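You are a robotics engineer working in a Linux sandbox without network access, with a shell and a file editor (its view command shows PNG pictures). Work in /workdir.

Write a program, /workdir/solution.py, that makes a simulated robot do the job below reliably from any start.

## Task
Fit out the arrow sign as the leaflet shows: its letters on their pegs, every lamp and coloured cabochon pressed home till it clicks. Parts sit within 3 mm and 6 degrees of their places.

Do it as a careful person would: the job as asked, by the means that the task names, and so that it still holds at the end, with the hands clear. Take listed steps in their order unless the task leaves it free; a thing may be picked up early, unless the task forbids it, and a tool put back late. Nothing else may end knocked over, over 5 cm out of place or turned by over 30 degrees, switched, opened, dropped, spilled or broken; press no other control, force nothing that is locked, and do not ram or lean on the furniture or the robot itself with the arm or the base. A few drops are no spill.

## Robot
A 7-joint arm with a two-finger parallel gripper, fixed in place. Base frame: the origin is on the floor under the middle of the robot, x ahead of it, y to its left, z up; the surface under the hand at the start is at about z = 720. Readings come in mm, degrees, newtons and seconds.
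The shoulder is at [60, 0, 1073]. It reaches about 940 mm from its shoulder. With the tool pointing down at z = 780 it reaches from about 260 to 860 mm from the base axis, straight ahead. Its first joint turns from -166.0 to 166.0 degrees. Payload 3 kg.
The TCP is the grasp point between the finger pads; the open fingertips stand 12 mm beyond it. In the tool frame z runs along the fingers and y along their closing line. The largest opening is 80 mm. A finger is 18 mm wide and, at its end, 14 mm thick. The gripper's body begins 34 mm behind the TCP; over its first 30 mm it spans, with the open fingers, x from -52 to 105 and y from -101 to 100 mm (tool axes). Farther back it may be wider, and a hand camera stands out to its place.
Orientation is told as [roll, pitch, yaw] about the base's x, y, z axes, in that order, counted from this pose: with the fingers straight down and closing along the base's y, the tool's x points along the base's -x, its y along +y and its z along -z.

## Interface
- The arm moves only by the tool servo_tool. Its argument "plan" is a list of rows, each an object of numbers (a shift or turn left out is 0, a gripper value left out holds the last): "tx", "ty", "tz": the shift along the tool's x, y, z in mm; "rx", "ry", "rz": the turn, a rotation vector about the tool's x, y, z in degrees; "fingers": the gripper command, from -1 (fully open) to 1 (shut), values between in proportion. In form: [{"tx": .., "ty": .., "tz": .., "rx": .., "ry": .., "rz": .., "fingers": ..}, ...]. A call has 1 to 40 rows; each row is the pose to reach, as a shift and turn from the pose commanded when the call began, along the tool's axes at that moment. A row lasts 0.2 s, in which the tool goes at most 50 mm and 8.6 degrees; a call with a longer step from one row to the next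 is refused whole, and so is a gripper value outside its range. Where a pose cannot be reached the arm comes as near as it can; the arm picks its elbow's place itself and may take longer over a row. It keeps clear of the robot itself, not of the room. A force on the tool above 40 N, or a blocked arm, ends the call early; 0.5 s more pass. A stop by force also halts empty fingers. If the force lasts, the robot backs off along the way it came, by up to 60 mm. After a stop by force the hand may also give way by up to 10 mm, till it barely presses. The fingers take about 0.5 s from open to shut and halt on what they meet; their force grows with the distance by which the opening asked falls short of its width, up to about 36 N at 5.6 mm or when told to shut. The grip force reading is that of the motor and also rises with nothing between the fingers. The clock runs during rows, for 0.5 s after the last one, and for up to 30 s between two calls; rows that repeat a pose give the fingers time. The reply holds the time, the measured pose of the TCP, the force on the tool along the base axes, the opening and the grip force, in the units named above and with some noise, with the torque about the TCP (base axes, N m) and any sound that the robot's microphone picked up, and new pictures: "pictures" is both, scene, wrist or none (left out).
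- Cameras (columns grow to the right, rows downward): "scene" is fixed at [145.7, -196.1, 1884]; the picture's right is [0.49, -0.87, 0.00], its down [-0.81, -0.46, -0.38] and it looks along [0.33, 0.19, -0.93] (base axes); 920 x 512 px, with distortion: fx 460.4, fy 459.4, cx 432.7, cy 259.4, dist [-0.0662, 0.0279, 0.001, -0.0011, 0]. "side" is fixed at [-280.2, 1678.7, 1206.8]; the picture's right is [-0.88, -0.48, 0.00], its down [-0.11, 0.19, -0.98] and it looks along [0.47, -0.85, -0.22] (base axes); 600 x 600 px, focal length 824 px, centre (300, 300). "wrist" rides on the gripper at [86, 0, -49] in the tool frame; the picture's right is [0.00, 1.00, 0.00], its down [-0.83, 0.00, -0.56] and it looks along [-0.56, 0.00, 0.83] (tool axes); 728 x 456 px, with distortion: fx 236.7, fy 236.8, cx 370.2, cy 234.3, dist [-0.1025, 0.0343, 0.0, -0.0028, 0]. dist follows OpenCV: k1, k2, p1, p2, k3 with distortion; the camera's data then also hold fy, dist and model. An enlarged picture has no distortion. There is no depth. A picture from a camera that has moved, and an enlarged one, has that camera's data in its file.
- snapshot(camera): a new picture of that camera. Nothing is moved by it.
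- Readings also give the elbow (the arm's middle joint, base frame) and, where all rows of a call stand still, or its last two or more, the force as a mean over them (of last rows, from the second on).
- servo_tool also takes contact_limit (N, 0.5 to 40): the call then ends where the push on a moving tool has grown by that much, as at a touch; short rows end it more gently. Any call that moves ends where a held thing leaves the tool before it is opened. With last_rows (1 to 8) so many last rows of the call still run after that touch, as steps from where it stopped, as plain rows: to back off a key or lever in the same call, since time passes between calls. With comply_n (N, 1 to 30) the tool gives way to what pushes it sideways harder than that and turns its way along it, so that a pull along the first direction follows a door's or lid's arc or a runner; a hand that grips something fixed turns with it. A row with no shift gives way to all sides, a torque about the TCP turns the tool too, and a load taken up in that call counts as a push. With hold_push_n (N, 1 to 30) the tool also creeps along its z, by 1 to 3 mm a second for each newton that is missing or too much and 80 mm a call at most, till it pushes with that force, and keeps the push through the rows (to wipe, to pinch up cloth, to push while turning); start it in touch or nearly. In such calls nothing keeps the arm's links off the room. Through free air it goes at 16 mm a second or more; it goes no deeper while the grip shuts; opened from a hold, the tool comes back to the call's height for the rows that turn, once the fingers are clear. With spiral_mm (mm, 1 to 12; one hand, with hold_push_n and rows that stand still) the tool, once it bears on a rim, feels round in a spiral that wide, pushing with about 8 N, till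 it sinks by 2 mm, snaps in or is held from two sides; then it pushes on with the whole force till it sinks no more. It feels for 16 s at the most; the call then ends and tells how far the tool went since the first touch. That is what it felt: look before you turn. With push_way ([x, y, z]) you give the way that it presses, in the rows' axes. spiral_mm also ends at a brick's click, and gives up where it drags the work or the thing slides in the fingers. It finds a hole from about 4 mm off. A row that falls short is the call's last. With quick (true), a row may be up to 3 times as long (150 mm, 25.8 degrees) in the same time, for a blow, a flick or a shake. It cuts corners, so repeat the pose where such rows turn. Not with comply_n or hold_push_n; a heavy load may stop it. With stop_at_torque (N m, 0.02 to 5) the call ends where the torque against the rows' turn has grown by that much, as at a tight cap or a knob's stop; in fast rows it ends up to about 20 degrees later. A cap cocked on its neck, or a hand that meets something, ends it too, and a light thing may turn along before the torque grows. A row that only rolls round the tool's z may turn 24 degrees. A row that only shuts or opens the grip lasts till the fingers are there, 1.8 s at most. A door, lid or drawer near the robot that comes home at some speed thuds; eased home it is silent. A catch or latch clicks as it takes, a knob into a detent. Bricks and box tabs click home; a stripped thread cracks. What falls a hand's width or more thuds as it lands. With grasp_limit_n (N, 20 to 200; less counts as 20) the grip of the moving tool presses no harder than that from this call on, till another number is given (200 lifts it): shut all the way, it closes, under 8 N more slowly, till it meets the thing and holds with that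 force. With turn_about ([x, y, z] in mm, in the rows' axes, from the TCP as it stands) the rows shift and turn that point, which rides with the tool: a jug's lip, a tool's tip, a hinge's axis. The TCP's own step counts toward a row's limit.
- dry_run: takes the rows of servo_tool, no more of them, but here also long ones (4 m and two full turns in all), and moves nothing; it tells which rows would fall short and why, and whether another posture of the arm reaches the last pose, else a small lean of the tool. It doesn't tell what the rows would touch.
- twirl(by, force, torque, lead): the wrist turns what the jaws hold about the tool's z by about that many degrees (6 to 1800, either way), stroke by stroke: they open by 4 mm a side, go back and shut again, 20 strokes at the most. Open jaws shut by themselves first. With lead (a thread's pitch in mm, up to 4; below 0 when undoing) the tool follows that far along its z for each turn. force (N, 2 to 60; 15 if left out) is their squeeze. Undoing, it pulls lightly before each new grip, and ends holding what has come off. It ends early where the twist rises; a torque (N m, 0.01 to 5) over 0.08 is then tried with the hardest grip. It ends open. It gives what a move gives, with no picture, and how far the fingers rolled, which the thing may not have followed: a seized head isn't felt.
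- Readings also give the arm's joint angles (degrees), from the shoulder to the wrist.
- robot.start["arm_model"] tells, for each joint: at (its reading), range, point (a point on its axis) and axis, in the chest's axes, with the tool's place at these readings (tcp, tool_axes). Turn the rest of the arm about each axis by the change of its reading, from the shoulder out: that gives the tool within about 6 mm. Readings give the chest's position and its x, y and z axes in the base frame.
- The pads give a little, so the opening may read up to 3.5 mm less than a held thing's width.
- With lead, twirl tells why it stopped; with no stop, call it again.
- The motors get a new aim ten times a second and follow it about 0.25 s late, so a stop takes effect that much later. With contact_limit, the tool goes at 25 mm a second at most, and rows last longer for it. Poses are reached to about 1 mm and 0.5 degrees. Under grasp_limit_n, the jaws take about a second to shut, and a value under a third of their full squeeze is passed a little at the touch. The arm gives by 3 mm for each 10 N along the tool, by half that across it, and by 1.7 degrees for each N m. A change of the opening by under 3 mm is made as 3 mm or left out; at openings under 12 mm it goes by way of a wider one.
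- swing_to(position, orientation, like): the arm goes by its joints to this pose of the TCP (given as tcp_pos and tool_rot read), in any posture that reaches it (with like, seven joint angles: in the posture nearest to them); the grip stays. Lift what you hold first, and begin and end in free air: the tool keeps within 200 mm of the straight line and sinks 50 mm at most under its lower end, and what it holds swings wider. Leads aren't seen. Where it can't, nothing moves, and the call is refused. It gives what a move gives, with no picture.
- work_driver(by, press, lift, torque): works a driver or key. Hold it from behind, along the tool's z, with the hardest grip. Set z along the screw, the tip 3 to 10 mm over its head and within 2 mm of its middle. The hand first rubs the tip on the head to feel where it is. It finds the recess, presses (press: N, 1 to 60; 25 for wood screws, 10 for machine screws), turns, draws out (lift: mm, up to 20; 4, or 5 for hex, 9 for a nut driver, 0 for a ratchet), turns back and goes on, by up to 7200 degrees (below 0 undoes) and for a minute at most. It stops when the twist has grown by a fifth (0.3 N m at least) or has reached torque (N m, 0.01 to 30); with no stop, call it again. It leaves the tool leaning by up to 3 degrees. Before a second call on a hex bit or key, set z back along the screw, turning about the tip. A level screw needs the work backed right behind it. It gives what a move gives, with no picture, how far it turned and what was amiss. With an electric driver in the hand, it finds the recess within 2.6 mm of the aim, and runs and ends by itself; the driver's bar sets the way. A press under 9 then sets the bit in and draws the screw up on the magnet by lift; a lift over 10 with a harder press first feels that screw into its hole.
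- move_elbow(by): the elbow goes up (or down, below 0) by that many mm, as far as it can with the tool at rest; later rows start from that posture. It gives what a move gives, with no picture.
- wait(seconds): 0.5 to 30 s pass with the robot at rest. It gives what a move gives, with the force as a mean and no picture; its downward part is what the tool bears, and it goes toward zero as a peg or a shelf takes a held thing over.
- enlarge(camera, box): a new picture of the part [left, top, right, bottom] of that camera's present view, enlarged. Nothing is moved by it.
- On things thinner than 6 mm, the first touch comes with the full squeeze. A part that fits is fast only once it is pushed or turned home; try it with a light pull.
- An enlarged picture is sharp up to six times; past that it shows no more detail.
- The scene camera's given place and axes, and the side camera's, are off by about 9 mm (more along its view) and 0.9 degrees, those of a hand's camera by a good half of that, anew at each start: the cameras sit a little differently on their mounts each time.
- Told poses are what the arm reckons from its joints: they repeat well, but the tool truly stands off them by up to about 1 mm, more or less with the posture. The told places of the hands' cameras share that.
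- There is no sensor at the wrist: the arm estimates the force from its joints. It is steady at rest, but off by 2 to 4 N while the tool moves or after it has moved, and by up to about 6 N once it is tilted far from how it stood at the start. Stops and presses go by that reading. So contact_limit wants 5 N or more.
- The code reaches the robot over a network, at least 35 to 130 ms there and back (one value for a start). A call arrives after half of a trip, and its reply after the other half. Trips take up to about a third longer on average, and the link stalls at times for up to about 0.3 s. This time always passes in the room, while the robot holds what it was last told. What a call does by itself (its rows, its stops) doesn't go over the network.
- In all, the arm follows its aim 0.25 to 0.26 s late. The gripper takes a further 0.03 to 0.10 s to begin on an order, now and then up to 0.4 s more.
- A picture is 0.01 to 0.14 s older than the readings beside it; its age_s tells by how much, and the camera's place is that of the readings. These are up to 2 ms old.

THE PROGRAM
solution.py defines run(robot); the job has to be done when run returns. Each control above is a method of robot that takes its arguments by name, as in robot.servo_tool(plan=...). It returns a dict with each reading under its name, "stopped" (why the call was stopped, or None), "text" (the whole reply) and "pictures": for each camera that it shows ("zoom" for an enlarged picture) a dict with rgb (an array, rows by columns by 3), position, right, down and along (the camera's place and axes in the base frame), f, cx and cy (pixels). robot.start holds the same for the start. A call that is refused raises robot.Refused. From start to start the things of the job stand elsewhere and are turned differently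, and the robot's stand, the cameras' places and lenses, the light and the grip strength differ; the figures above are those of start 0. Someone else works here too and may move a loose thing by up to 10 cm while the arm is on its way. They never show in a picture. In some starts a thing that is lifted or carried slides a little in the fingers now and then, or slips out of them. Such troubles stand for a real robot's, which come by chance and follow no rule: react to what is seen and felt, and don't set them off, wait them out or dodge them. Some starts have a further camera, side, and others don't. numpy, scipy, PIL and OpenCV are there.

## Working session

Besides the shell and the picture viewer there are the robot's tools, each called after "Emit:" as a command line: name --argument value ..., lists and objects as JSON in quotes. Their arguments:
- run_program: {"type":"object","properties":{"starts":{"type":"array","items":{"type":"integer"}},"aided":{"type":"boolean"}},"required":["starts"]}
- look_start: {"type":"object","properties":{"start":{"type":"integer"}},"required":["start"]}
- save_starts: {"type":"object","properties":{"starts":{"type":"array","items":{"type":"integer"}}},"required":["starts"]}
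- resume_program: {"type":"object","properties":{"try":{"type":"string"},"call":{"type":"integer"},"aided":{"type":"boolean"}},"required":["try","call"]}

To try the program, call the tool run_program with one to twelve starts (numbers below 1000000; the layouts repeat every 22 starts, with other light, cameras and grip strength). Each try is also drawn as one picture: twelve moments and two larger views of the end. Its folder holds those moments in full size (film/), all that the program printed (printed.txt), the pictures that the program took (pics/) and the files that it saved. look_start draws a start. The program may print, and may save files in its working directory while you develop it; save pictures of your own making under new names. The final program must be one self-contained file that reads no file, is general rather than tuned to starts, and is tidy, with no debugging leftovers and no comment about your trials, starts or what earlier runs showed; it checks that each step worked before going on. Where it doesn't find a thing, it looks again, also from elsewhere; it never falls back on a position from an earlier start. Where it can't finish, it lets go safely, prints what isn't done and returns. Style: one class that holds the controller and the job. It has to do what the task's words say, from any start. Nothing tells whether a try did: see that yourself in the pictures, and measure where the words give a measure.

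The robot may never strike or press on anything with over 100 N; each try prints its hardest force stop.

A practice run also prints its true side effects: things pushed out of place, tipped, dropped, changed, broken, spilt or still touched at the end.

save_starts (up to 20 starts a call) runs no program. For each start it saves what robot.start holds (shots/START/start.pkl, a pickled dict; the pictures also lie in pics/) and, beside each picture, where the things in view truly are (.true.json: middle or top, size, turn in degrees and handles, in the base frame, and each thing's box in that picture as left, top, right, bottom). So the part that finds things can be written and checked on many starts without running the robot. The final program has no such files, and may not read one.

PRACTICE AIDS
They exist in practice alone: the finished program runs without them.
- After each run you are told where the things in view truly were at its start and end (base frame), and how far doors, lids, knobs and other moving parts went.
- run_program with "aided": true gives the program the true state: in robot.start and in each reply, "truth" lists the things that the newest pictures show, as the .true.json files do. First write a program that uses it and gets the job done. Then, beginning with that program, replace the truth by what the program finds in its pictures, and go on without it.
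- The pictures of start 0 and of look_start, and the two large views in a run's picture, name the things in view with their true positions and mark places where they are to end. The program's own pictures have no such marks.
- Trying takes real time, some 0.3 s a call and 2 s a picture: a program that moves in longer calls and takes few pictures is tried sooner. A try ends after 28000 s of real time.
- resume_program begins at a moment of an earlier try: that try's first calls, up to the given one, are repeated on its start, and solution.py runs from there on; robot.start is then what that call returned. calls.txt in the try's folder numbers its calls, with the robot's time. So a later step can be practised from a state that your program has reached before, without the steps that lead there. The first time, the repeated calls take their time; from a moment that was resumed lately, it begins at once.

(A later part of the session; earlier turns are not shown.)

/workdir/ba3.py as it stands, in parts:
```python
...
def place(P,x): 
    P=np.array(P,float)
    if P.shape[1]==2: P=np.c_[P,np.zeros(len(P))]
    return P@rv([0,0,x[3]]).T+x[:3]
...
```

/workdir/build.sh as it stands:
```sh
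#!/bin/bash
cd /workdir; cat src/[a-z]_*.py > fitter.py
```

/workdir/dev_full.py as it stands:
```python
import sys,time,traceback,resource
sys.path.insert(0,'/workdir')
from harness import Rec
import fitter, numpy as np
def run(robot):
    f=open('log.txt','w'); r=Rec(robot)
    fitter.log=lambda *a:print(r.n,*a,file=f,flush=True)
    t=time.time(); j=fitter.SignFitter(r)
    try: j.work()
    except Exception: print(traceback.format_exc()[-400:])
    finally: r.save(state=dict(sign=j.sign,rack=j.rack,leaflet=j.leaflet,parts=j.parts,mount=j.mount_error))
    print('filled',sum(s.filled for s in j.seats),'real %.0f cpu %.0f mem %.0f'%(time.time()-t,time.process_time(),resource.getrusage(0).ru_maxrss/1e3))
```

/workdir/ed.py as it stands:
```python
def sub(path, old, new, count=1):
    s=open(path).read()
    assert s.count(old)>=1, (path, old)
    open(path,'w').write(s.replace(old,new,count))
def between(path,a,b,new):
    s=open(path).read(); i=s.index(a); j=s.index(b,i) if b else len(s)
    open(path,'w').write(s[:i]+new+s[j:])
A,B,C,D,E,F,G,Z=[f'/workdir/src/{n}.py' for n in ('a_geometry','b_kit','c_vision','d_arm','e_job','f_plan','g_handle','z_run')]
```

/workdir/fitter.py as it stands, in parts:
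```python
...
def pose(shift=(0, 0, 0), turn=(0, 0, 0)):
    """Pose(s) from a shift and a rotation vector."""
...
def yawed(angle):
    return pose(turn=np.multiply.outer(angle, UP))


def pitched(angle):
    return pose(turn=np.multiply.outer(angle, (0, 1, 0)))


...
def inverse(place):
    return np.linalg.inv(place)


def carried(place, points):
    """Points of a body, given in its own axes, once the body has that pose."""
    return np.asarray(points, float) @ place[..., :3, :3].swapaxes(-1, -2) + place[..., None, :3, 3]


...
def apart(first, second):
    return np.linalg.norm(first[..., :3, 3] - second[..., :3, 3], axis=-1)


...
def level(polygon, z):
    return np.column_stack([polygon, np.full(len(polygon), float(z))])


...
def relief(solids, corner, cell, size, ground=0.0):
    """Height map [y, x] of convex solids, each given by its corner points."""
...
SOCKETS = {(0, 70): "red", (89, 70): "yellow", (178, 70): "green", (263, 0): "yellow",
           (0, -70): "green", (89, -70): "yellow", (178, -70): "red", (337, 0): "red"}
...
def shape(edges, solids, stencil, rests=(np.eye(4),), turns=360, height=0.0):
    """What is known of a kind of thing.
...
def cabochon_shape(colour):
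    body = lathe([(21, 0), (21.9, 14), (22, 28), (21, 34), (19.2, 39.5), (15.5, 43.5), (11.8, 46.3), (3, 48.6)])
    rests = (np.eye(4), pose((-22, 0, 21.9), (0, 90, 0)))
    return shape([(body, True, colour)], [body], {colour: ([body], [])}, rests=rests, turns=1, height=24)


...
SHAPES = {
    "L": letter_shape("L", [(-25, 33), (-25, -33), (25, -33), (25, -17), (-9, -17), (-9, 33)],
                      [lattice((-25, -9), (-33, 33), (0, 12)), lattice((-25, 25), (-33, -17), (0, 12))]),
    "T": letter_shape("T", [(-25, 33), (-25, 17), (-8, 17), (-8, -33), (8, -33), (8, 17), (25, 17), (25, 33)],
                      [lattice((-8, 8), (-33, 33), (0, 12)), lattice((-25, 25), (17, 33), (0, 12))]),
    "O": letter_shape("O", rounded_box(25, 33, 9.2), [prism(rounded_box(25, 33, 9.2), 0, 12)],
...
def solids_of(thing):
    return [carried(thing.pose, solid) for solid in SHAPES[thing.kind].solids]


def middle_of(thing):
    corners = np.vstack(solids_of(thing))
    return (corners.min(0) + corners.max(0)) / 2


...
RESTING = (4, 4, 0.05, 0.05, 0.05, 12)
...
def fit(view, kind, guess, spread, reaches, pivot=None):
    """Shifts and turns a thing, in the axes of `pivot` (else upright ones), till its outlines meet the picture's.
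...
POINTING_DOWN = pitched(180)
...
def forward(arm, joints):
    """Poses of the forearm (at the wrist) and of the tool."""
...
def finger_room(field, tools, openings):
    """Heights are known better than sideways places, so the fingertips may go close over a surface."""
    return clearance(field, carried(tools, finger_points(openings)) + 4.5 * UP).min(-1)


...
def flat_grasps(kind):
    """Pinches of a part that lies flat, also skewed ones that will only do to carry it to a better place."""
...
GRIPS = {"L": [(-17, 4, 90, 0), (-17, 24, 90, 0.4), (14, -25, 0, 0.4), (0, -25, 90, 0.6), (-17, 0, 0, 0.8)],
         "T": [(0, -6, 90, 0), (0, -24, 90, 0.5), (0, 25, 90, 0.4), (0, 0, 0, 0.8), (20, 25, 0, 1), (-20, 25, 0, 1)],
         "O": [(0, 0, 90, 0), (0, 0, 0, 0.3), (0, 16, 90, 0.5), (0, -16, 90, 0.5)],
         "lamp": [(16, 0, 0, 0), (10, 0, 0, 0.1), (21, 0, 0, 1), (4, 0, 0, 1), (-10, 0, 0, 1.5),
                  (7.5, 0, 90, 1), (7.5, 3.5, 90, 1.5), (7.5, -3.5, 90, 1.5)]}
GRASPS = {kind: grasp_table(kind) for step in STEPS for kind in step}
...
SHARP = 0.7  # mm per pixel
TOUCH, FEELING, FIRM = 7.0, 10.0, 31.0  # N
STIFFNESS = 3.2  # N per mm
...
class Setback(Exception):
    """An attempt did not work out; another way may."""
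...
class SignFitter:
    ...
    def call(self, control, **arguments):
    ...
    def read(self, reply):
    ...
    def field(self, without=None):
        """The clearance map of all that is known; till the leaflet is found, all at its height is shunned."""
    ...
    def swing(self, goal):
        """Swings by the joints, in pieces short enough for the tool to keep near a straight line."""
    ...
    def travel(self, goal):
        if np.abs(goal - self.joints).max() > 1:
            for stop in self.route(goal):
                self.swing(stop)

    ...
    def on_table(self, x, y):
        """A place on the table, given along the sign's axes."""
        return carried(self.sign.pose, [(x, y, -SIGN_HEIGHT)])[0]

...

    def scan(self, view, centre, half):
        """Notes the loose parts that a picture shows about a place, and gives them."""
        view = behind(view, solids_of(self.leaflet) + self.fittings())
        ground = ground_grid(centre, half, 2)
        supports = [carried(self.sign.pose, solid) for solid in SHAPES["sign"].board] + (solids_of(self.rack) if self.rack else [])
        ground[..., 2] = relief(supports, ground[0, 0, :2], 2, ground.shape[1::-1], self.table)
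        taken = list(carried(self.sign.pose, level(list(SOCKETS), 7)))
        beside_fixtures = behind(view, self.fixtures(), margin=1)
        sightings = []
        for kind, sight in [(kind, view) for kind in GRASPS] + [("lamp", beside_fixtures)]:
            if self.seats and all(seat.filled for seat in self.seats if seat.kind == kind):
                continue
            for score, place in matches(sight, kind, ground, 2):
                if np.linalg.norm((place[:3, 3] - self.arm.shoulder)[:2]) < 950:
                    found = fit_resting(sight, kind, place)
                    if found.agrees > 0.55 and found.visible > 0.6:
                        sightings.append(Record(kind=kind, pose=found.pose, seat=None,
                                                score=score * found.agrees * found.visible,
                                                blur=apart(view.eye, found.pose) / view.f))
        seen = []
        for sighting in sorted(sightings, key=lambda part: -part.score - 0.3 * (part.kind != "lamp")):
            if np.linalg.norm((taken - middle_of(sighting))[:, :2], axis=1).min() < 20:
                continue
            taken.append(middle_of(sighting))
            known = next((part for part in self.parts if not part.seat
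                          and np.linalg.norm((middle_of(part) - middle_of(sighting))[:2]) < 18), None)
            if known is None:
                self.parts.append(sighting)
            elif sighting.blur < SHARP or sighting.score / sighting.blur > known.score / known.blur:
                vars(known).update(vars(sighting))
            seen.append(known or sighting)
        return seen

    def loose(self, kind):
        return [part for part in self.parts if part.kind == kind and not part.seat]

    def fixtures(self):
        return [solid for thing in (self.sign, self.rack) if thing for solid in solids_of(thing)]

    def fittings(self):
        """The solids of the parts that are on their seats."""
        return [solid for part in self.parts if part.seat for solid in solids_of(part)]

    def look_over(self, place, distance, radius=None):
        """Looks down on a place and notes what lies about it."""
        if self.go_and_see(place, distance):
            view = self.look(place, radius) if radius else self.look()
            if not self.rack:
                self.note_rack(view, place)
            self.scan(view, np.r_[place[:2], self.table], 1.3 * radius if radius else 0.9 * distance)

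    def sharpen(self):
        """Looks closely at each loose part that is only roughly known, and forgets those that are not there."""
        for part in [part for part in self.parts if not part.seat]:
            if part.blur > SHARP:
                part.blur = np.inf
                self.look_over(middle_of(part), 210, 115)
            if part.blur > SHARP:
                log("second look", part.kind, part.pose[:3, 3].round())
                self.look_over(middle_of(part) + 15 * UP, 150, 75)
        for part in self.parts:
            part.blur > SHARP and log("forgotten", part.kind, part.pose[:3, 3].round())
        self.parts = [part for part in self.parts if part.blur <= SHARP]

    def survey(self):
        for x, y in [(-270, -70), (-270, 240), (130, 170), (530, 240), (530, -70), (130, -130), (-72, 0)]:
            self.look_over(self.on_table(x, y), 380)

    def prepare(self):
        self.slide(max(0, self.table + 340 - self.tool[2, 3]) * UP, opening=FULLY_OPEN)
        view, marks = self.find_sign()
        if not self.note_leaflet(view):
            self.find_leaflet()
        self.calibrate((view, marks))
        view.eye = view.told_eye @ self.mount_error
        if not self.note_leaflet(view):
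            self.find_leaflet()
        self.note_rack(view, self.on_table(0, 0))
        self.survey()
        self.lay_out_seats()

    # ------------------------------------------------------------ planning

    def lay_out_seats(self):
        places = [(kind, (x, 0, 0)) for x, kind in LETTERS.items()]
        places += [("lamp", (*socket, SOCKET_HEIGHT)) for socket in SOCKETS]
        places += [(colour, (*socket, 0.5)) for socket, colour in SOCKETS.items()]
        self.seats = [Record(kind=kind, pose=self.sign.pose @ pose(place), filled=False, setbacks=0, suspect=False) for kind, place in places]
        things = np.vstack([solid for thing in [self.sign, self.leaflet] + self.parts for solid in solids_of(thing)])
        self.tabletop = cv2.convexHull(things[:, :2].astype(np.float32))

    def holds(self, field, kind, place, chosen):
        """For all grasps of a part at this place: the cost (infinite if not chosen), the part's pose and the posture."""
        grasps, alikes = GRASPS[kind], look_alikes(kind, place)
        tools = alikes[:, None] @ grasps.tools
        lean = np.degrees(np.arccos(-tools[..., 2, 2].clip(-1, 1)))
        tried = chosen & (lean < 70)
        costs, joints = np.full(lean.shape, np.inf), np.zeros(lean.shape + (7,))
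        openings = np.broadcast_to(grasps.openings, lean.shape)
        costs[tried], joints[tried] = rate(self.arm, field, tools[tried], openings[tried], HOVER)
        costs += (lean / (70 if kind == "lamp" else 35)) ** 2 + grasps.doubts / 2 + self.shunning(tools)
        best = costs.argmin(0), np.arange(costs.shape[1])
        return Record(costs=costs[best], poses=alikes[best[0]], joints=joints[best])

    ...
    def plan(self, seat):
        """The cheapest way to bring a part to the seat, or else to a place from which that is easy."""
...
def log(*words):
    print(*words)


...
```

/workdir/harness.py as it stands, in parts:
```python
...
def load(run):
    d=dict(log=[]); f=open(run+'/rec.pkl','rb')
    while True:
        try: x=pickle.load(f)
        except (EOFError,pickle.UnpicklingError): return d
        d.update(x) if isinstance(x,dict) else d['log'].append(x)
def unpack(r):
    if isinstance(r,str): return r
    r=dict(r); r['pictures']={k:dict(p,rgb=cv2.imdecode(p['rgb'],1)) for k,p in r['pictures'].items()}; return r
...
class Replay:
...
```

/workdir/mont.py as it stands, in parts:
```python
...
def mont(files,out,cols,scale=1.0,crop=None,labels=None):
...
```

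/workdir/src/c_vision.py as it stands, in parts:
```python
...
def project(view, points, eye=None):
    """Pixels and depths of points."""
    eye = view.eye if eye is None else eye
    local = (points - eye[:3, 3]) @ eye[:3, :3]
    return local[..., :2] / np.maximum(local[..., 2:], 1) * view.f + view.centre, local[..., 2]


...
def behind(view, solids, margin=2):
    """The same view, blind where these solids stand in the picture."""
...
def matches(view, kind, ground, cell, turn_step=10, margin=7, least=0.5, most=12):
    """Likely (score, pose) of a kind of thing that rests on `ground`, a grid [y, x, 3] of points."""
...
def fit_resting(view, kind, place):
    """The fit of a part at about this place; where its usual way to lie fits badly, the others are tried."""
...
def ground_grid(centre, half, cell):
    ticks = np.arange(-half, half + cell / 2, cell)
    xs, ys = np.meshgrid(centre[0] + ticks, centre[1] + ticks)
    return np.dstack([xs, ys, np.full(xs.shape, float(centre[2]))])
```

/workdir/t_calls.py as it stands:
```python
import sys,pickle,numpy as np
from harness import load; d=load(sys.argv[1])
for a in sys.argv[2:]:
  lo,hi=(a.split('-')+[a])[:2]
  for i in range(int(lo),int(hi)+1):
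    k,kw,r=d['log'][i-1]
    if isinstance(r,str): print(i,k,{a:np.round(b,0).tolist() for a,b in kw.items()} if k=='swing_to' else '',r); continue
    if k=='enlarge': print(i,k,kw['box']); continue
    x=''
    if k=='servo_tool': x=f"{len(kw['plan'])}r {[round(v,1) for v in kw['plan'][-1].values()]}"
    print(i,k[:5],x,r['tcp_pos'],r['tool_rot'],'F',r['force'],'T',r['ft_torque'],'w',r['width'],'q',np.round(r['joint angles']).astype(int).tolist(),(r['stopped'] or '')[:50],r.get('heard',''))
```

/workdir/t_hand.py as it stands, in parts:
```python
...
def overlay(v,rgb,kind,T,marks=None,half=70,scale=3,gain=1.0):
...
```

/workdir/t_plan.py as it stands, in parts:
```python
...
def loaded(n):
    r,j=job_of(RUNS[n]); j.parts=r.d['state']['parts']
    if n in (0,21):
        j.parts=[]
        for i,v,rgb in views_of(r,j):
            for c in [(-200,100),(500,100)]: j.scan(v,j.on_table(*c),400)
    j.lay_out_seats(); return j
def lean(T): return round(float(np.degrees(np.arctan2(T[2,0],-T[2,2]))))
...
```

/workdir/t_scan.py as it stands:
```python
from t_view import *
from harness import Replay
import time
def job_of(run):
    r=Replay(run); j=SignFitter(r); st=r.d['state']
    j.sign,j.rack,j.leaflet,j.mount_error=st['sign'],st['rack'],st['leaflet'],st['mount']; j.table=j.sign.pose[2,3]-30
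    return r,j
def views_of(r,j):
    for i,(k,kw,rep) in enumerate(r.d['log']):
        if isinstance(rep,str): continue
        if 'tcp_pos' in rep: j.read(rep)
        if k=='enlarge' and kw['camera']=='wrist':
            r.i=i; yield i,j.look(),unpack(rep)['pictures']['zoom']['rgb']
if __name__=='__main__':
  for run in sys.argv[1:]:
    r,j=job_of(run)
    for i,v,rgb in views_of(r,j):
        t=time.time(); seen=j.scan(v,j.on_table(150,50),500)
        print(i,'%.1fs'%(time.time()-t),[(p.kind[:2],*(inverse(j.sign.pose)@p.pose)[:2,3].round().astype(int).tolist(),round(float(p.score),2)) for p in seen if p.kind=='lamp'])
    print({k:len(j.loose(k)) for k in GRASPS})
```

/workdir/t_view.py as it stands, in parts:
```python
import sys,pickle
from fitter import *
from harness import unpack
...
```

Emit:
run_program --starts '[2]'

```text
start 2: the program ran to its end; ended at 156 s after 80 calls; force stops 0; side effects: sign lamp6 is still touched; picture: runs/021_start2/film.png
truly, at the start (base frame, mm): angled letter middle [704.0, 511.0, 726.0], turned -168.0 degrees; round letter middle [466.0, 547.0, 726.0], turned 138.0 degrees; crossed letter middle [651.0, 419.0, 726.0], turned 4.0 degrees; round letter middle [435.0, 452.0, 726.0], turned -93.0 degrees; plug-in lamp middle [307.0, 246.0, 730.0], turned 71.0 degrees; plug-in lamp middle [525.0, 455.0, 730.0], turned 160.0 degrees; plug-in lamp middle [306.0, 32.0, 730.0], turned -104.0 degrees; plug-in lamp middle [669.0, 309.0, 730.0], turned 125.0 degrees; plug-in lamp middle [311.0, 432.0, 730.0], turned -111.0 degrees; plug-in lamp middle [622.0, 98.0, 730.0], turned -110.0 degrees; plug-in lamp middle [580.0, 575.0, 730.0], turned 139.0 degrees; plug-in lamp middle [368.0, 416.0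, 730.0], turned -124.0 degrees; cabochon middle [541.0, -455.0, 744.0], turned 141.0 degrees; cabochon middle [620.0, -110.0, 744.0], turned 170.0 degrees; cabochon middle [593.0, -275.0, 744.0], turned 163.0 degrees; cabochon middle [545.0, -186.0, 744.0], turned 11.0 degrees
truly, at the end (base frame, mm): angled letter middle [704.0, 511.0, 726.0], turned -168.0 degrees; round letter middle [466.0, 547.0, 726.0], turned 138.0 degrees; crossed letter middle [651.0, 419.0, 726.0], turned 4.0 degrees; round letter middle [435.0, 452.0, 726.0], turned -93.0 degrees; plug-in lamp middle [307.0, 246.0, 730.0], turned 71.0 degrees; plug-in lamp middle [525.0, 455.0, 730.0], turned 160.0 degrees; plug-in lamp middle [306.0, 32.0, 730.0], turned -104.0 degrees; plug-in lamp middle [669.0, 309.0, 730.0], turned 125.0 degrees; plug-in lamp middle [311.0, 432.0, 730.0], turned -111.0 degrees; plug-in lamp middle [622.0, 98.0, 730.0], turned -110.0 degrees; plug-in lamp middle [602.0, 1.0, 1051.0], turned -168.0 degrees; plug-in lamp middle [368.0, 416.0, 730.0], turned -124.0 degrees; cabochon middle [541.0, -455.0, 744.0], turned 141.0 degrees; cabochon middle [620.0, -110.0, 744.0], turned 170.0 degrees; cabochon middle [593.0, -275.0, 744.0], turned 163.0 degrees; cabochon middle [545.0, -186.0, 744.0], turned 11.0 degrees
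ok 9 42 41 100 -40 12 -173 > 0 0 0 120 0 60 0
NO -2 0 2 120 0 60 0 > 2 0 -9 149 -69 -7 16
ok -2 0 2 120 0 60 0 > 0 0 -4 134 -35 27 8
NO -3 0 0 134 -35 26 8 > 2 0 -9 149 -69 -7 16
ok -3 0 0 134 -35 26 8 > -1 0 -4 142 -52 10 12
ok -4 0 -1 142 -52 10 12 > 2 0 -9 149 -69 -7 16
NO -5 0 -2 149 -71 -7 18 > -31 5 -23 152 -139 -23 42
ok -5 0 -2 149 -71 -7 18 > -18 2 -12 150 -105 -15 30
ok -15 3 -16 150 -105 -15 30 > -31 5 -23 152 -139 -23 42
NO -23 5 -31 153 -137 -23 39 > 2 0 -9 149 -69 -7 16
ok -23 5 -31 153 -137 -23 39 > -11 3 -20 151 -103 -15 28
ok -14 2 -16 151 -103 -15 28 > 2 0 -9 149 -69 -7 16
NO -3 0 -4 149 -70 -7 17 > 0 0 0 120 0 60 0
NO -3 0 -4 149 -70 -7 17 > -1 0 -2 134 -35 27 8
ok -3 0 -4 149 -70 -7 17 > -2 0 -3 142 -52 10 13
ok -2 0 -3 142 -52 10 12 > -1 0 -2 134 -35 27 8
ok -1 0 -2 134 -35 27 9 > 0 0 0 120 0 60 0
ok 1 5 0 130 0 40 0 > 0 5 0 130 40 40 -40
ok 0 5 0 130 0 40 0 > 0 5 0 130 70 40 -70
ok 0 5 0 130 0 40 0 > 0 5 0 130 100 40 -100
ok 0 5 0 130 0 40 0 > 0 5 0 130 140 40 -140
ok 0 5 0 130 1 5 -1 > 0 5 0 130 40 5 -40
ok 0 5 0 130 2 5 -1 > 0 5 0 130 70 5 -70
ok 2 5 -2 130 2 5 -1 > 0 5 0 130 100 5 -100
ok 2 5 -1 130 2 5 -1 > 0 5 0 130 140 5 -140
NO 3 5 -3 130 140 5 -139 > 0 5 0 130 0 -20 0
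ok 0 5 1 130 1 -20 -1 > 0 5 0 130 40 -20 -40
ok -2 5 1 130 -1 -20 0 > 0 5 0 130 70 -20 -70
NO -4 5 5 130 3 -20 -3 > 0 5 0 130 100 -20 -100
NO -4 5 5 130 3 -20 -3 > 0 5 0 130 140 -20 -140
ok -4 5 5 130 3 -20 -3 > 0 0 0 120 0 60 0
```

```bash
cd /workdir && cp dev_full.py solution.py && python3 - <<'EOF'
from ed import *
between(E,'    def swing(self','    def travel(','''    def swing(self, goal):
        """Swings by the joints, in pieces so short that the tool keeps near a straight line and the robot agrees."""
        shares = np.linspace(0, 1, 9)[:, None]
        tools = forward(self.arm, self.joints + shares * (goal - self.joints))[1]
        path = tools[:, :3, 3]
        bulge = np.linalg.norm(path - path[0] - shares * (path[-1] - path[0]), axis=1).max()
        if bulge < 150 and path[:, 2].min() > path[[0, -1], 2].min() - 35:
            angles = Rotation.from_matrix((tools[-1] @ POINTING_DOWN)[:3, :3]).as_euler("xyz", degrees=True)
            try:
                self.call("swing_to", position=path[-1].tolist(), orientation=angles.tolist(), like=goal.tolist())
                if apart(self.tool, tools[-1]) > 10 or np.abs(goal - self.joints).max() > 40:
                    raise Setback("the swing went astray")
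                return
            except Refusal:
                log("  refused", self.joints.round(), goal.round())
                if np.abs(goal - self.joints).max() < 15:
                    raise
        self.swing((self.joints + goal) / 2)
        self.swing(goal)

''')
EOF
./build.sh; sed -n 1,12p runs/020_start52/log.txt | cut -c1-110; cat > t_multi.py <<'EOF'
from t_view import *
from harness import load
ims=[];cache={}
for a in sys.argv[4:]:
    run,i=a.split(':'); d=cache.get(run) or load(f'runs/{sys.argv[1]}_start{run}'); cache={run:d}
    ims.append(unpack(d['log'][int(i)-1][2])['pictures']['zoom']['rgb'][...,::-1].copy())
mont(ims,'v/a.png',int(sys.argv[2]),float(sys.argv[3]),labels=sys.argv[4:])
EOF
python3 t_calls.py runs/020_start51 44-54 | cut -c1-130; python3 t_multi.py 020 3 0.6 44:32 44:34 53:36 53:38 46:34 51:54
```

```text
4 leaflet 0.8152239781278228 [225. 255. -30.]
12 calibrated [ 4.8 -2.2 10.1  0.6  0.1  0.3] 0.22 [405.9 254.8 750.9] -90.6 5
12 leaflet 0.8148906922322644 [226. 254. -30.]
12 rack 1.0 [-139.4    5.4  -12. ]
64 SETBACK no L is within reach
67 O [56.  0.] from [-358.  -31.] direct cost 0.5 doubt 0.0 [15, 15]
69   seen [-0.2 -0.5 -0.1] [-0.   0.   0.1] room 6.0
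72   gripped [0.2 0.1 0. ] 49.5 48.9 [0.2 0.8 0.2]
77   in hand 0.92 [ 1.8 -0.3 -0. ] [0.2 0.3 0. ]
77   sign 0.88 290 [-0.8 -0.9 -0.1]
81   lowered [ 0.3 -0.2  0.1] False 48.9
85   sits 0.95 1.0 [ 0.8 -0.6  0.5] [-0.4 -0.2  0.1]
44 enlarge [152, 40, 591, 314]
45 swing  [362.1, 312.1, 865.7] [-0.2, 20.0, 59.9] F [1.2, -0.7, 1.0] T [0.13, 0.17, -0.05] w 80.0 q [54, 11, -7, 136, -4, 52, -10
46 enlarge [152, 39, 590, 314]
47 swing  [679.3, 229.0, 879.6] [0.0, 20.0, 89.9] F [1.0, 0.7, -0.9] T [-0.13, 0.26, -0.05] w 80.0 q [28, 37, -4, 93, -18, 60, -55
48 enlarge [152, 39, 590, 314]
49 swing  [782.3, 230.0, 879.3] [0.0, 20.1, 120.0] F [1.0, 0.2, -1.0] T [-0.16, 0.26, -0.21] w 80.0 q [22, 49, 0, 74, -24, 56, -85
50 enlarge [152, 40, 590, 314]
51 swing  [711.2, 37.8, 879.4] [-0.2, 20.2, 89.7] F [1.4, 1.5, -0.6] T [-0.34, 0.08, -0.13] w 80.0 q [6, 33, 2, 101, -27, 52, -64]
52 enlarge [152, 40, 590, 314]
53 swing  [575.9, 184.1, 879.6] [-0.1, 19.9, 75.0] F [1.2, 0.3, -0.8] T [0.04, 0.06, -0.09] w 80.0 q [28, 22, -5, 118, -17, 54, -4
54 enlarge [152, 39, 590, 313]
```

View /workdir/v/a.png

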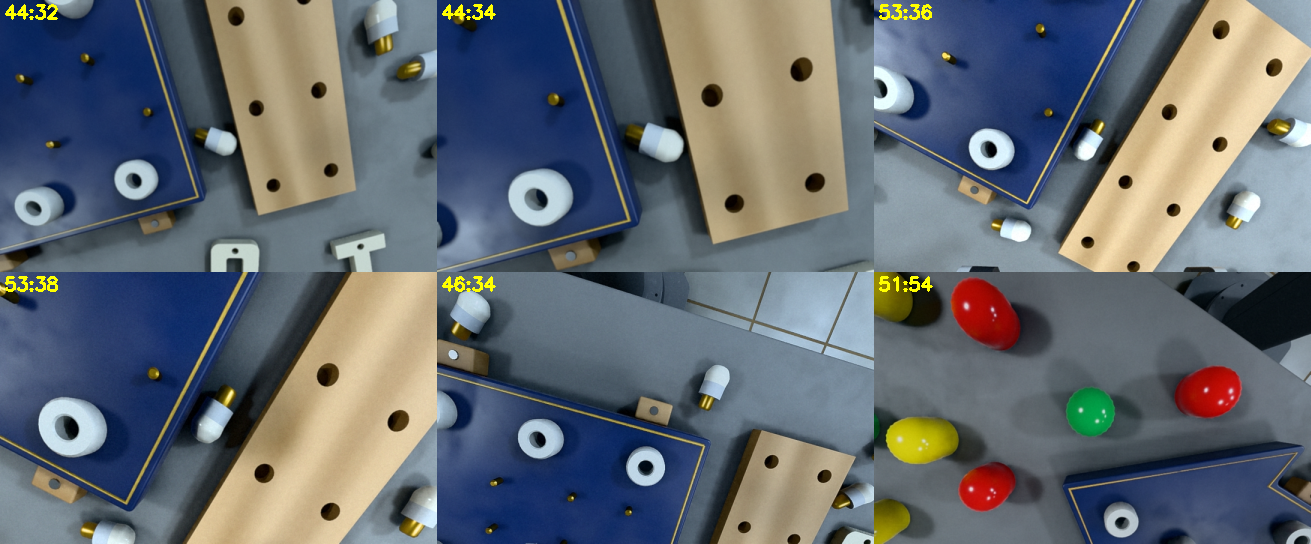

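```bash
cd /workdir && grep -h -B6 -A2 "pressing" runs/020_*/log.txt | cut -c1-100 | grep -v "sign \|seen"; echo; grep -h -B1 -A3 "spiral None" runs/020_*/log.txt | cut -c1-80 | head -24; cat > t_x.py <<'EOF'
from t_scan import *
import fitter
from harness import End
fitter.log=lambda *a:None
r=Replay('runs/020_start52'); j=SignFitter(r); j.prepare(); print([(p.kind,round(p.score,2)) for p in j.parts if p.kind in 'LOT'])
j.sharpen(); print([(p.kind,p.pose[:3,3].round().tolist(),round(p.score,2)) for p in j.parts if p.kind in 'LOT'],len(j.parts)); print(j.plan(j.seats[0]))
EOF
python3 t_x.py 2>&1 | tail -4 | cut -c1-400
```

```text
187   lowered [ 0.2 -0.3 11.6] False 19.6
188   spiral stopped in row 3: it sank and bears again, or is held from two sides; the commanded pos
188   felt [3.4 1.2 0.6] False 19.6
195   pushed False [-4. -8. 32.] 780.2
201   sits 0.84 0.14 [-0.1 -0.7  0.6] [ 0.1  0.2 -0. ]
203   sits 0.84 0.26 [ 0.2 -0.   0.2] [ 0.  0. -0.]
209   pressing 0.1
215   pushed True [-5. -6. 26.] 802.7
217 lamp [178.  70.] from [-261.  116.] direct cost 1.3 doubt 0.0 [35, -53]
--
280   lowered [-0.1 -0.3  2. ] False 19.5
285   pushed False [ 1. -5. 31.] 776.8
290   sits 0.0 0.0 [ 0. -0.  0.] [-0. -0. -0.]
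292   sits 0.93 0.14 [ 0.4 -0.8 -0.3] [0.1 0.  0. ]
294   sits 0.88 0.28 [ 0.2 -1.5  0.5] [0.2 0.1 0. ]
297   pressing 0.9
301   pushed True [-4. -4. 22.] 803.1
303 lamp [ 89. -70.] from [ 42. 182.] DETOUR cost 7.4 doubt 1.0 [5, 5]
--
335   lowered [ 0.9 -0.2  8.5] False 19.5
336   spiral None [ -6. -10.  10.]
336   felt [2.1 0.7 0.6] False 19.5
343   pushed False [-8. -9. 34.] 779.3
348   sits 0.94 0.37 [0.5 0.1 1.2] [-0.1  0.1 -0.2]
354   pressing 0.5
358   pushed True [-5. -2. 21.] 802.8
360 lamp [178. -70.] from [113. 133.] DETOUR cost 8.8 doubt 1.8 [20, 20]

74   lowered [ 0.2 -0.3  8. ] False 65.5
75   spiral None [  5. -14.   9.]
75   felt [ 0.3 -0.7  0.6] False 65.5
80   sits 1.0 1.0 [-0.6 -2.3 -0.4] [-0.3 -0.2  0. ]
80 O [56.  0.] from [-342.    7.] direct cost 0.2 doubt 0.0 [5, 5]
--
69   lowered [ 0.2 -0.2  9. ] False 15.1
70   spiral None [-1. -6. 10.]
70   felt [-0.3 -0.7 -0.2] False 15.1
75   sits 1.0 1.0 [-0.1  0.2 -0.3] [-0.3  0.3  0.8]
75 O [56. -0.] from [-240. -148.] direct cost 0.1 doubt 0.0 [0, 0]
--
93   lowered [-0.   0.2  7.2] False 49.1
94   spiral None [3. 0. 3.]
94   felt [ 0.5  0.6 -0.8] False 49.1
99   sits 0.93 1.0 [ 0.1 -0.3  0.6] [-0.3 -0.4 -0.3]
99 T [122.   0.] from [ 17. 178.] direct cost 0.9 doubt 0.8 [0, 0]
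--
403   lowered [ 1.7 -0.5  7.5] False 19.6
404   spiral None [ 0.  2. 11.]
404   felt [ 2.3 -0.2  0.2] False 19.6
408   pushed True [-5.  0. 27.] 780.1
412 lamp [ 89. -70.] from [ -73. -107.] DETOUR cost 8.4 doubt 2.0 [10, 10]
--
[('O', np.float64(0.94)), ('L', np.float64(0.91)), ('O', np.float64(0.86)), ('T', np.float64(0.89))]
[('O', [378.0, 613.0, 721.0], np.float64(0.9)), ('T', [497.0, 625.0, 721.0], np.float64(0.42)), ('O', [419.0, 492.0, 721.0], np.float64(0.85)), ('T', [601.0, 512.0, 721.0], np.float64(0.83))] 20
None
```

```bash
cd /workdir && cat > t_stats.py <<'EOF'
import glob,re,sys,numpy as np,collections
S=collections.defaultdict(list)
def nums(s): return [float(x) for x in re.findall(r'-?\d+\.?\d*(?:e-?\d+)?',s)]
for f in sorted(glob.glob(f'runs/{sys.argv[1]}_*/log.txt')):
    kind=None; first=False
    for l in open(f):
        w=l.split()
        if len(w)>2 and 'from' in w and 'cost' in w: kind={'L':'letter','O':'letter','T':'letter','lamp':'lamp'}.get(w[1],'cab'); first=True; lean=nums(l)[-1]; 
        rest=l.split(None,1)[1] if len(w)>1 else ''
        tag=f.split('start')[1].split('/')[0]+':'+w[0]
        if rest.startswith('in hand') and first: S[kind,'hand'].append((tag,nums(rest))); first=False
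        for key in ('lowered','felt','pushed','sign','gripped','not seen','set down'):
            if rest.startswith(key): S[kind+('' if kind!='lamp' or key not in('lowered','felt','pushed') else 'A' if lean>0 else 'B'),key].append((tag,nums(rest),'True' in rest))
np.set_printoptions(precision=1,suppress=True,linewidth=200)
for k in sorted(S):
    v=S[k]; a=np.array([x[1] for x in v])
    if k[1]=='hand':
        print(k,len(v),'median',np.median(a,0),'mad',np.median(abs(a-np.median(a,0)),0),'min agrees',a[:,0].min())
        for t,n in v:
            if np.abs(n[1:4]).max()>2.5 or np.abs(n[4:]).max()>3.5 or n[0]<0.55: print('    ',t,n)
    elif k[1] in('lowered','felt'): print(k,len(v),'z',np.percentile(a[:,2],[0,10,30,50,70,90,100]),'stuck',(a[:,2]>5).sum(),'lateral',np.percentile(np.hypot(a[:,0],a[:,1]),[50,90,100]))
    elif k[1]=='pushed': print(k,len(v),'Fz',np.percentile(a[:,2],[0,10,50,90,100]),'no click',sum(not x[2] for x in v))
    elif k[1]=='sign': print(k,len(v),'shift',np.percentile(np.hypot(a[:,2],a[:,3]),[50,90,100]))
    elif k[1]=='not seen': print(k,[(x[0],*x[1]) for x in v if x[1][1]>0.2],len(v))
EOF
python3 t_stats.py 020
```

```text
('cab', 'felt') 46 z [-1.9 -1.  -0.7 -0.2  0.1  0.6 11.2] stuck 1 lateral [1.  1.6 2.1]
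('cab', 'hand') 80 median [ 0.7 -1.   0.   0.5  0.   0.1  0. ] mad [0.1 0.7 0.4 0.4 0.1 0.6 0. ] min agrees 0.4
     44:500 [0.4, 1.3, -0.0, -0.0, 0.0, -0.4, -0.0]
     48:486 [0.47, -1.5, 1.0, 2.1, -0.3, -0.7, -0.0]
     49:655 [0.63, -2.6, 0.4, 0.4, -0.2, -1.9, 0.0]
     51:442 [0.66, -2.7, -0.4, 1.4, 0.2, 0.7, -0.0]
('cab', 'lowered') 81 z [-0.5  0.   0.8  9.7 10.5 11.2 13.4] stuck 46 lateral [0.4 0.8 1.2]
('cab', 'pushed') 80 Fz [ 1.  14.  18.  21.1 24. ] no click 0
('cab', 'sign') 85 shift [0.4 1.1 1.4]
('lamp', 'sign') 47 shift [0.5 0.9 1.6]
('lampA', 'felt') 11 z [-0.9  0.4  0.9  1.6  1.8  2.1  2.5] stuck 0 lateral [1.8 2.5 2.5]
('lampA', 'lowered') 29 z [ 0.   0.5  1.5  2.1  8.7 11.6 13. ] stuck 11 lateral [0.6 1.3 1.7]
('lampA', 'pushed') 30 Fz [21.  22.9 24.  27.  31. ] no click 1
('lampB', 'felt') 16 z [-0.2  0.2  0.6  1.6  1.6  1.9  2. ] stuck 0 lateral [1.9 3.5 3.7]
('lampB', 'lowered') 51 z [-0.2  0.1  0.7  1.5  6.6 11.6 12.8] stuck 16 lateral [0.5 1.3 1.8]
('lampB', 'pushed') 53 Fz [21. 22. 25. 28. 34.] no click 2
('letter', 'felt') 9 z [-0.8 -0.5 -0.1  0.   0.2  0.7  0.9] stuck 0 lateral [0.6 0.9 1.5]
('letter', 'hand') 40 median [ 0.9 -0.1  0.1 -0.1  0.  -0.1  0. ] mad [0.1 0.6 0.3 0.3 0.1 0.3 0.1] min agrees 0.51
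     48:162 [0.51, -0.5, 0.1, -0.0, -0.0, 2.7, -0.0]
     49:111 [0.51, -0.9, 0.2, -1.3, -0.2, 1.0, 0.1]
('letter', 'lowered') 40 z [-0.6 -0.3  0.   0.1  0.5  9.1  9.9] stuck 9 lateral [0.4 0.8 1.1]
('letter', 'not seen') [('52:87', 0.44, 1.0)] 1
('letter', 'sign') 40 shift [0.4 1.  1.8]
```

```bash
cd /workdir && python3 t_calls.py runs/020_start45 695-698 | cut -c1-330; grep -A3 "left the" runs/020_start45/log.txt runs/020_start48/log.txt -h | cut -c1-100; grep -B3 "left the" runs/020_start45/log.txt runs/020_start48/log.txt -h | grep from| cut -c1-100; python3 t_calls.py runs/020_start48 80-83 | cut -c1-330; cat > t_x.py <<'EOF'
from t_scan import *
from harness import load
import glob,re
def nums(s): return [float(x) for x in re.findall(r'-?\d+\.?\d*(?:e-?\d+)?',s)]
out=[]
for run in sorted(glob.glob('runs/020_*')):
    d=load(run); j=SignFitter(Replay(run)); kind=None
    def at(i):
        while 'tcp_pos' not in d['log'][i-1][2]: i-=1
        j.read(d['log'][i-1][2]); return j.tool.copy()
    for l in open(run+'/log.txt'):
        w=l.split(); n=nums(l)
        if 'cost' in w: kind=w[1]; corr=np.zeros(3); sign=np.zeros(3)
        if 'hand' in w: corr=corr+n[2:5]
        if w[1]=='sign': sign=np.array(n[3:6])
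        if w[1]=='lowered': home=at(int(w[0]))[:3,3]-n[1:4]
        if w[1]=='pushed' and kind in COLOURS:
            T=at(int(w[0])); R=T[:3,:3]; e=(T[:3,3]-home)*(1,1,0); ex=R[:,0]*(1,1,0); ex/=np.linalg.norm(ex); ey=R[:,1]
            out.append([e@ex,e@ey,-(R@corr)@ex,-(R@corr)@ey,sign@ex,sign@ey,int(run[-2:])])
a=np.array(out); np.set_printoptions(precision=2,suppress=True)
print('mean',a.mean(0),'std',a.std(0))
for k in (0,1):
    X=np.c_[a[:,2+k],a[:,4+k],np.ones(len(a))]; c=np.linalg.lstsq(X,a[:,k],rcond=None)[0]; print(c,(a[:,k]-X@c).std())
EOF
python3 t_x.py
```

```text
695 servo 1r [0.0, 0.0, 0.0, 0.0, 0.0, 0.0, 1.0] [494.4, -324.1, 746.1] [-0.1, 19.9, -30.5] F [0.5, 0.7, 1.1] T [0.12, 0.47, 0.22] w 42.3 q [-33, 40, -3, 110, 0, 50, -6]  
696 servo 2r [4.1, -0.0, -11.3, 0.0, 0.0, 0.0] [494.3, -323.9, 757.9] [-0.1, 19.9, -30.5] F [-0.7, -0.3, -0.3] T [0.16, 0.3, -0.09] w 42.3 q [-33, 38, -3, 111, 0, 51, -6]  
697 servo 4r [26.5, -0.1, -73.3, 0.0, 0.0, 0.0] [493.6, -323.1, 835.5] [-0.1, 20.0, -30.4] F [0.5, 0.8, -0.1] T [0.03, 0.24, 0.14] w 42.3 q [-33, 29, -4, 113, 0, 58, -6]  
698 swing  [534.5, -169.0, 896.9] [-1.3, 14.7, -8.3] F [1.5, 10.0, 6.1] T [-0.58, 0.23, 0.27] w 0.0 q [-16, 15, -3, 125, -4, 55, -8] the held thing left the tool; the commanded pose i 
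698 SETBACK the green left the fingers
703 green [  0. -70.] from [429.  94.] direct cost 4.3 doubt 0.0 [-30, 60]
705   seen [-0.3  0.1  0.2] [0.  0.  0.1] room 11.5
708   gripped [ 0.2  0.2 -0.4] 43.5 41.2 [0.4 1.  0. ]
--
83 SETBACK the O left the fingers
89 T [122.   0.] from [-241. -102.] direct cost 0.1 doubt 0.0 [0, 0]
91   seen [-0.  -0.2  0. ] [-0.  -0.   0.1] room 6.0
97   gripped [-0.6  0.2  0.2] 15.5 0.0 [-0.2 -0.4  0.5]
687 green [  0. -70.] from [430.  39.] direct cost 1.2 doubt 0.0 [20, 20]
73 O [56.  0.] from [-332.  -91.] direct cost 0.3 doubt 0.3 [0, 0]
80 servo 9r [-0.1, 0.1, 42.3, 0.0, 0.0, 0.0] [512.7, 539.3, 733.8] [-0.2, 0.2, 3.3] F [-0.5, 0.4, 1.4] T [0.02, -0.12, 0.04] w 74.9 q [53, 56, -4, 84, 5, 40, 44]  
81 servo 1r [0.0, 0.0, 0.0, 0.0, 0.0, 0.0, 1.0] [512.6, 539.1, 734.3] [-0.2, 0.2, 3.3] F [-0.9, 0.7, 1.0] T [-0.02, -0.16, 0.02] w 65.5 q [53, 56, -4, 84, 5, 40, 44]  
82 servo 3r [0.0, -0.0, -12.0, 0.0, 0.0, 0.0] [513.0, 539.7, 746.2] [-0.2, 0.2, 3.3] F [-0.9, 1.0, -0.2] T [-0.02, -0.08, -0.05] w 56.4 q [53, 54, -4, 85, 4, 41, 44]  
83 servo 4r [0.3, -0.3, -78.0, 0.0, 0.0, 0.0] [512.4, 539.0, 748.6] [-0.2, 0.2, 3.3] F [-0.5, 0.1, -0.7] T [0.08, -0.03, -0.04] w 0.0 q [53, 54, -4, 85, 4, 41, 44] stopped in row 1: the held thing left the tool; th 
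mean [-0.7  -0.08  0.8  -0.14 -0.02 -0.02 48.5 ] std [0.6  0.35 0.96 0.53 0.42 0.43 2.87]
[-0.08  0.27 -0.63] 0.5855224467490835
[ 0.22  0.15 -0.04] 0.3351885018538476
```

```bash
cd /workdir && python3 - <<'EOF'
from ed import *
sub(B,"[(21, 0), (21.9, 14), (22, 28), (21, 34), (19.2, 39.5), (15.5, 43.5), (11.8, 46.3), (3, 48.6)]",
      "[(20.9, 0), (21.7, 14), (21.8, 28), (20.8, 34), (19, 39.4), (15.4, 43.3), (11.7, 46.1), (3, 48.3)]")
sub(B,"pose((-22, 0, 21.9)","pose((-22, 0, 21.8)")
between(E,'    def scan(self','    def loose(','''    def scan(self, view, centre, half):
        """Notes the loose parts that a picture shows about a place."""
        view = behind(view, solids_of(self.leaflet) + self.fittings())
        beside_fixtures = behind(view, self.fixtures(), margin=1)
        ground = ground_grid(centre, half, 2)
        supports = [carried(self.sign.pose, solid) for solid in SHAPES["sign"].board] + (solids_of(self.rack) if self.rack else [])
        ground[..., 2] = relief(supports, ground[0, 0, :2], 2, ground.shape[1::-1], self.table)
        sightings = []
        for kind, sight in [(kind, view) for kind in GRASPS] + [("lamp", beside_fixtures)]:
            if any(seat.kind == kind and not seat.filled for seat in self.seats):
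                fits = [(score, fit_resting(sight, kind, place)) for score, place in matches(sight, kind, ground, 2)]
                fits += [(0.6, fit(sight, kind, part.pose, RESTING, (5, 3, 1.5))) for part in self.loose(kind)]
                sightings += [Record(kind=kind, pose=found.pose, seat=None, score=score * found.agrees * found.visible,
                                     blur=apart(view.eye, found.pose) / view.f)
                              for score, found in fits if found.agrees > 0.55 and found.visible > 0.6]
        taken = list(carried(self.sign.pose, level(list(SOCKETS), 7)))
        for sighting in sorted(sightings, key=lambda part: -part.score - 0.3 * (part.kind != "lamp")):
            middle = middle_of(sighting)
            if np.linalg.norm((taken - middle)[:, :2], axis=1).min() > 20 and np.linalg.norm((middle - self.arm.shoulder)[:2]) < 950:
                taken.append(middle)
                self.note_part(sighting)

    def note_part(self, sighting):
        """Adds a part, or lets the better of two sightings at one place stand."""
        known = next((part for part in self.parts if not part.seat
                      and np.linalg.norm((middle_of(part) - middle_of(sighting))[:2]) < 18), None)
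        if known is None:
            self.parts.append(sighting)
        elif sighting.score / max(sighting.blur, SHARP) ** 0.5 > known.score / max(known.blur, SHARP) ** 0.5:
            if sighting.blur <= SHARP or known.blur > SHARP:
                vars(known).update(vars(sighting))

''')
between(E,'    def sharpen(','    def survey(','''    def sharpen(self):
        """Looks closely at each loose part that is only roughly known, and forgets those that are not there."""
        while part := next((part for part in self.parts if part.blur > SHARP), None):
            for distance, radius in [(210, 115), (150, 75)]:
                if part.blur > SHARP:
                    part.blur = np.inf
                    self.look_over(middle_of(part), distance, radius)
            if part.blur > SHARP:
                log("forgotten", part.kind, part.pose[:3, 3].round())
                self.parts = [other for other in self.parts if other is not part]

''')
sub(E,'''        self.survey()
        self.lay_out_seats()''','''        self.lay_out_seats()
        self.survey()
        things = np.vstack([solid for thing in [self.sign, self.leaflet] + self.parts for solid in solids_of(thing)])
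        self.tabletop = cv2.convexHull(things[:, :2].astype(np.float32))''')
between(F,'        things = np.vstack','\n    def holds','')
sub(E,'TOUCH, FEELING, FIRM = 7.0, 10.0, 31.0','TOUCH, FEELING, FIRM = 7.0, 10.0, 32.0')
EOF
./build.sh; cat > t_x.py <<'EOF'
from t_hand import *
r,j=job_of('runs/011_start21'); j.lay_out_seats(); ims=[]
P=j.on_table(50,117)
for i,v,rgb in views_of(r,j):
    j.scan(v,P,100); uv,d=project(v,P[None]); 
    if 0<uv[0,0]<728 and 0<uv[0,1]<456: ims.append((d[0]/v.f,v,rgb))
p=min(j.loose('lamp'),key=lambda p:np.linalg.norm(middle_of(p)-P)); L=inverse(j.sign.pose)@p.pose; print(L[:3,3].round(1),L[:3,2].round(2),p.blur)
ims.sort(key=lambda x:x[0]); mont([overlay(v,rgb,'lamp',p.pose,None,55,4) for _,v,rgb in ims[:3]],'v/a.png',3)
EOF
python3 t_x.py
```

```text
[ 49.9 117.5 -19.8] [ 1.   -0.08  0.04] 0.874766693835156
```

View /workdir/v/a.png

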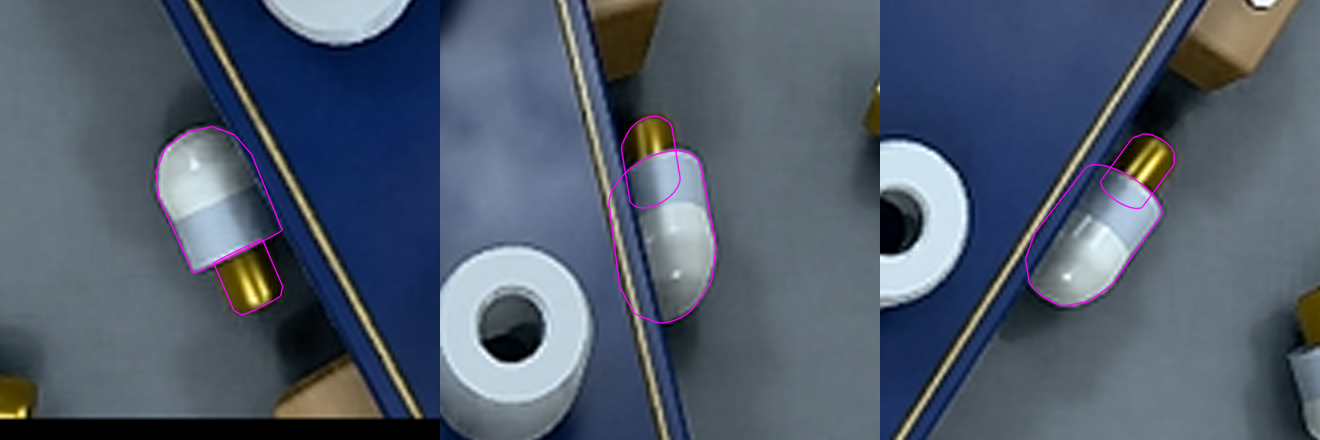

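```bash
cd /workdir && python3 - <<'EOF'
from ed import *
between(D,'def flat_grasps(','def round_grasps','''def flat_grasps(kind):
    """Pinches of a lying part, also skewed and lopsided ones that will only do to carry it to a better place."""
    form = SHAPES[kind]
    filled = relief([carried(form.rests[0], solid) for solid in form.solids], (-50, -50), 0.5, (201, 201))
    footprint = np.argwhere(filled > 0)[:, ::-1] * 0.5 - 50
    variants = [(skew, 0) for skew in (0, -12, 12, -24, 24, -36, 36)] + [(0, -2.7), (0, 2.7)]
    for (x, y, yaw, doubt), (skew, offset) in itertools.product(GRIPS[kind], variants):
        pads = pose((x, y, 0)) @ yawed(yaw + skew)
        along, across, _ = carried(inverse(pads), level(footprint, 0)).T
        low, high = np.percentile(across[np.abs(along) < 9.5], (0, 100))
        width, awry = high - low - 0.5, (skew / 24) ** 2 + abs(offset)
        for flip, lean in itertools.product((0, 180), range(-40, 56, 10 if awry else 5)):
            height = 1.5 + 12 * np.cos(np.radians(lean)) + 9 * abs(np.sin(np.radians(lean)))
            tool = pads @ pose((0, (low + high) / 2 + offset, height)) @ yawed(flip) @ POINTING_DOWN @ pitched(lean)
            exact = doubt < 1 and not awry
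            yield inverse(form.rests[0]) @ tool, width, width + (9 if exact else 7), doubt + awry, exact


''')
EOF
./build.sh; cat > t_x.py <<'EOF'
from t_plan import *
j=loaded(21); P=j.on_table(50,117)
p=min(j.loose('lamp'),key=lambda p:np.linalg.norm(middle_of(p)-P))
h=j.holds(j.field(without=p),'lamp',p.pose,True); g=GRASPS['lamp']
for k in np.argsort(h.costs)[:4]: print(h.costs[k],g.doubts[k],g.tools[k][:3,3].round(1),g.widths[k],lean(p.pose@g.tools[k]),finger_room(j.field(without=p),p.pose@g.tools[k],g.openings[k]))
EOF
python3 t_x.py; python3 t_plan.py 21
```

```text
Traceback (most recent call last):
  File "/workdir/t_x.py", line 3, in <module>
    p=min(j.loose('lamp'),key=lambda p:np.linalg.norm(middle_of(p)-P))
ValueError: min() iterable argument is empty
Traceback (most recent call last):
  File "/workdir/t_plan.py", line 18, in <module>
    w=j.plan(seat)
  File "/workdir/fitter.py", line 1031, in plan
    for place in self.free_places(field, kind)]
                 ~~~~~~~~~~~~~~~~^^^^^^^^^^^^^
  File "/workdir/fitter.py", line 1005, in free_places
    inside = np.array([cv2.pointPolygonTest(self.tabletop, point, True) > 35 for point in points[:, :2].tolist()])
                                            ^^^^^^^^^^^^^
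AttributeError: 'SignFitter' object has no attribute 'tabletop'
```

```bash
cd /workdir && python3 - <<'EOF'
from ed import *
sub('t_scan.py',"    return r,j\n","    j.lay_out_seats()\n    return r,j\n")
sub('t_plan.py',"    j.lay_out_seats(); return j","    j.tabletop=cv2.convexHull(np.vstack([s for t in [j.sign,j.leaflet]+j.parts for s in solids_of(t)])[:,:2].astype(np.float32)); return j")
EOF
python3 t_x.py; python3 t_plan.py 21
```

```text
4.555319169047574 4.2 [-4.3  3.5 10.4] 38.5 10 1.5
4.622819169047574 4.2 [-4.3  3.5 10.4] 38.5 -10 1.5
4.898324443812115 4.2 [-2.9  3.5 10.3] 38.5 0 1.5
4.958284902255624 4.2 [-2.9  3.5 10.3] 38.5 0 1.5
21 39s L1 O1 T2 O1 la1(40,-48) la>4(0,0) la1(-30,58) la>4(-15,-15) la1(40,-48) la>5(5,5 d1.0) la1(40,-48) la>8(10,10 d3.2) la1(-25,63) la>14(10,10 d4.2) la4(-35,53) la>12(15,15) la2(-30,58) la>11(-10,-10 d0.2) la1(40,-48) re0 re2 re0 ye0 ye1 ye3 gr0 gr3
```

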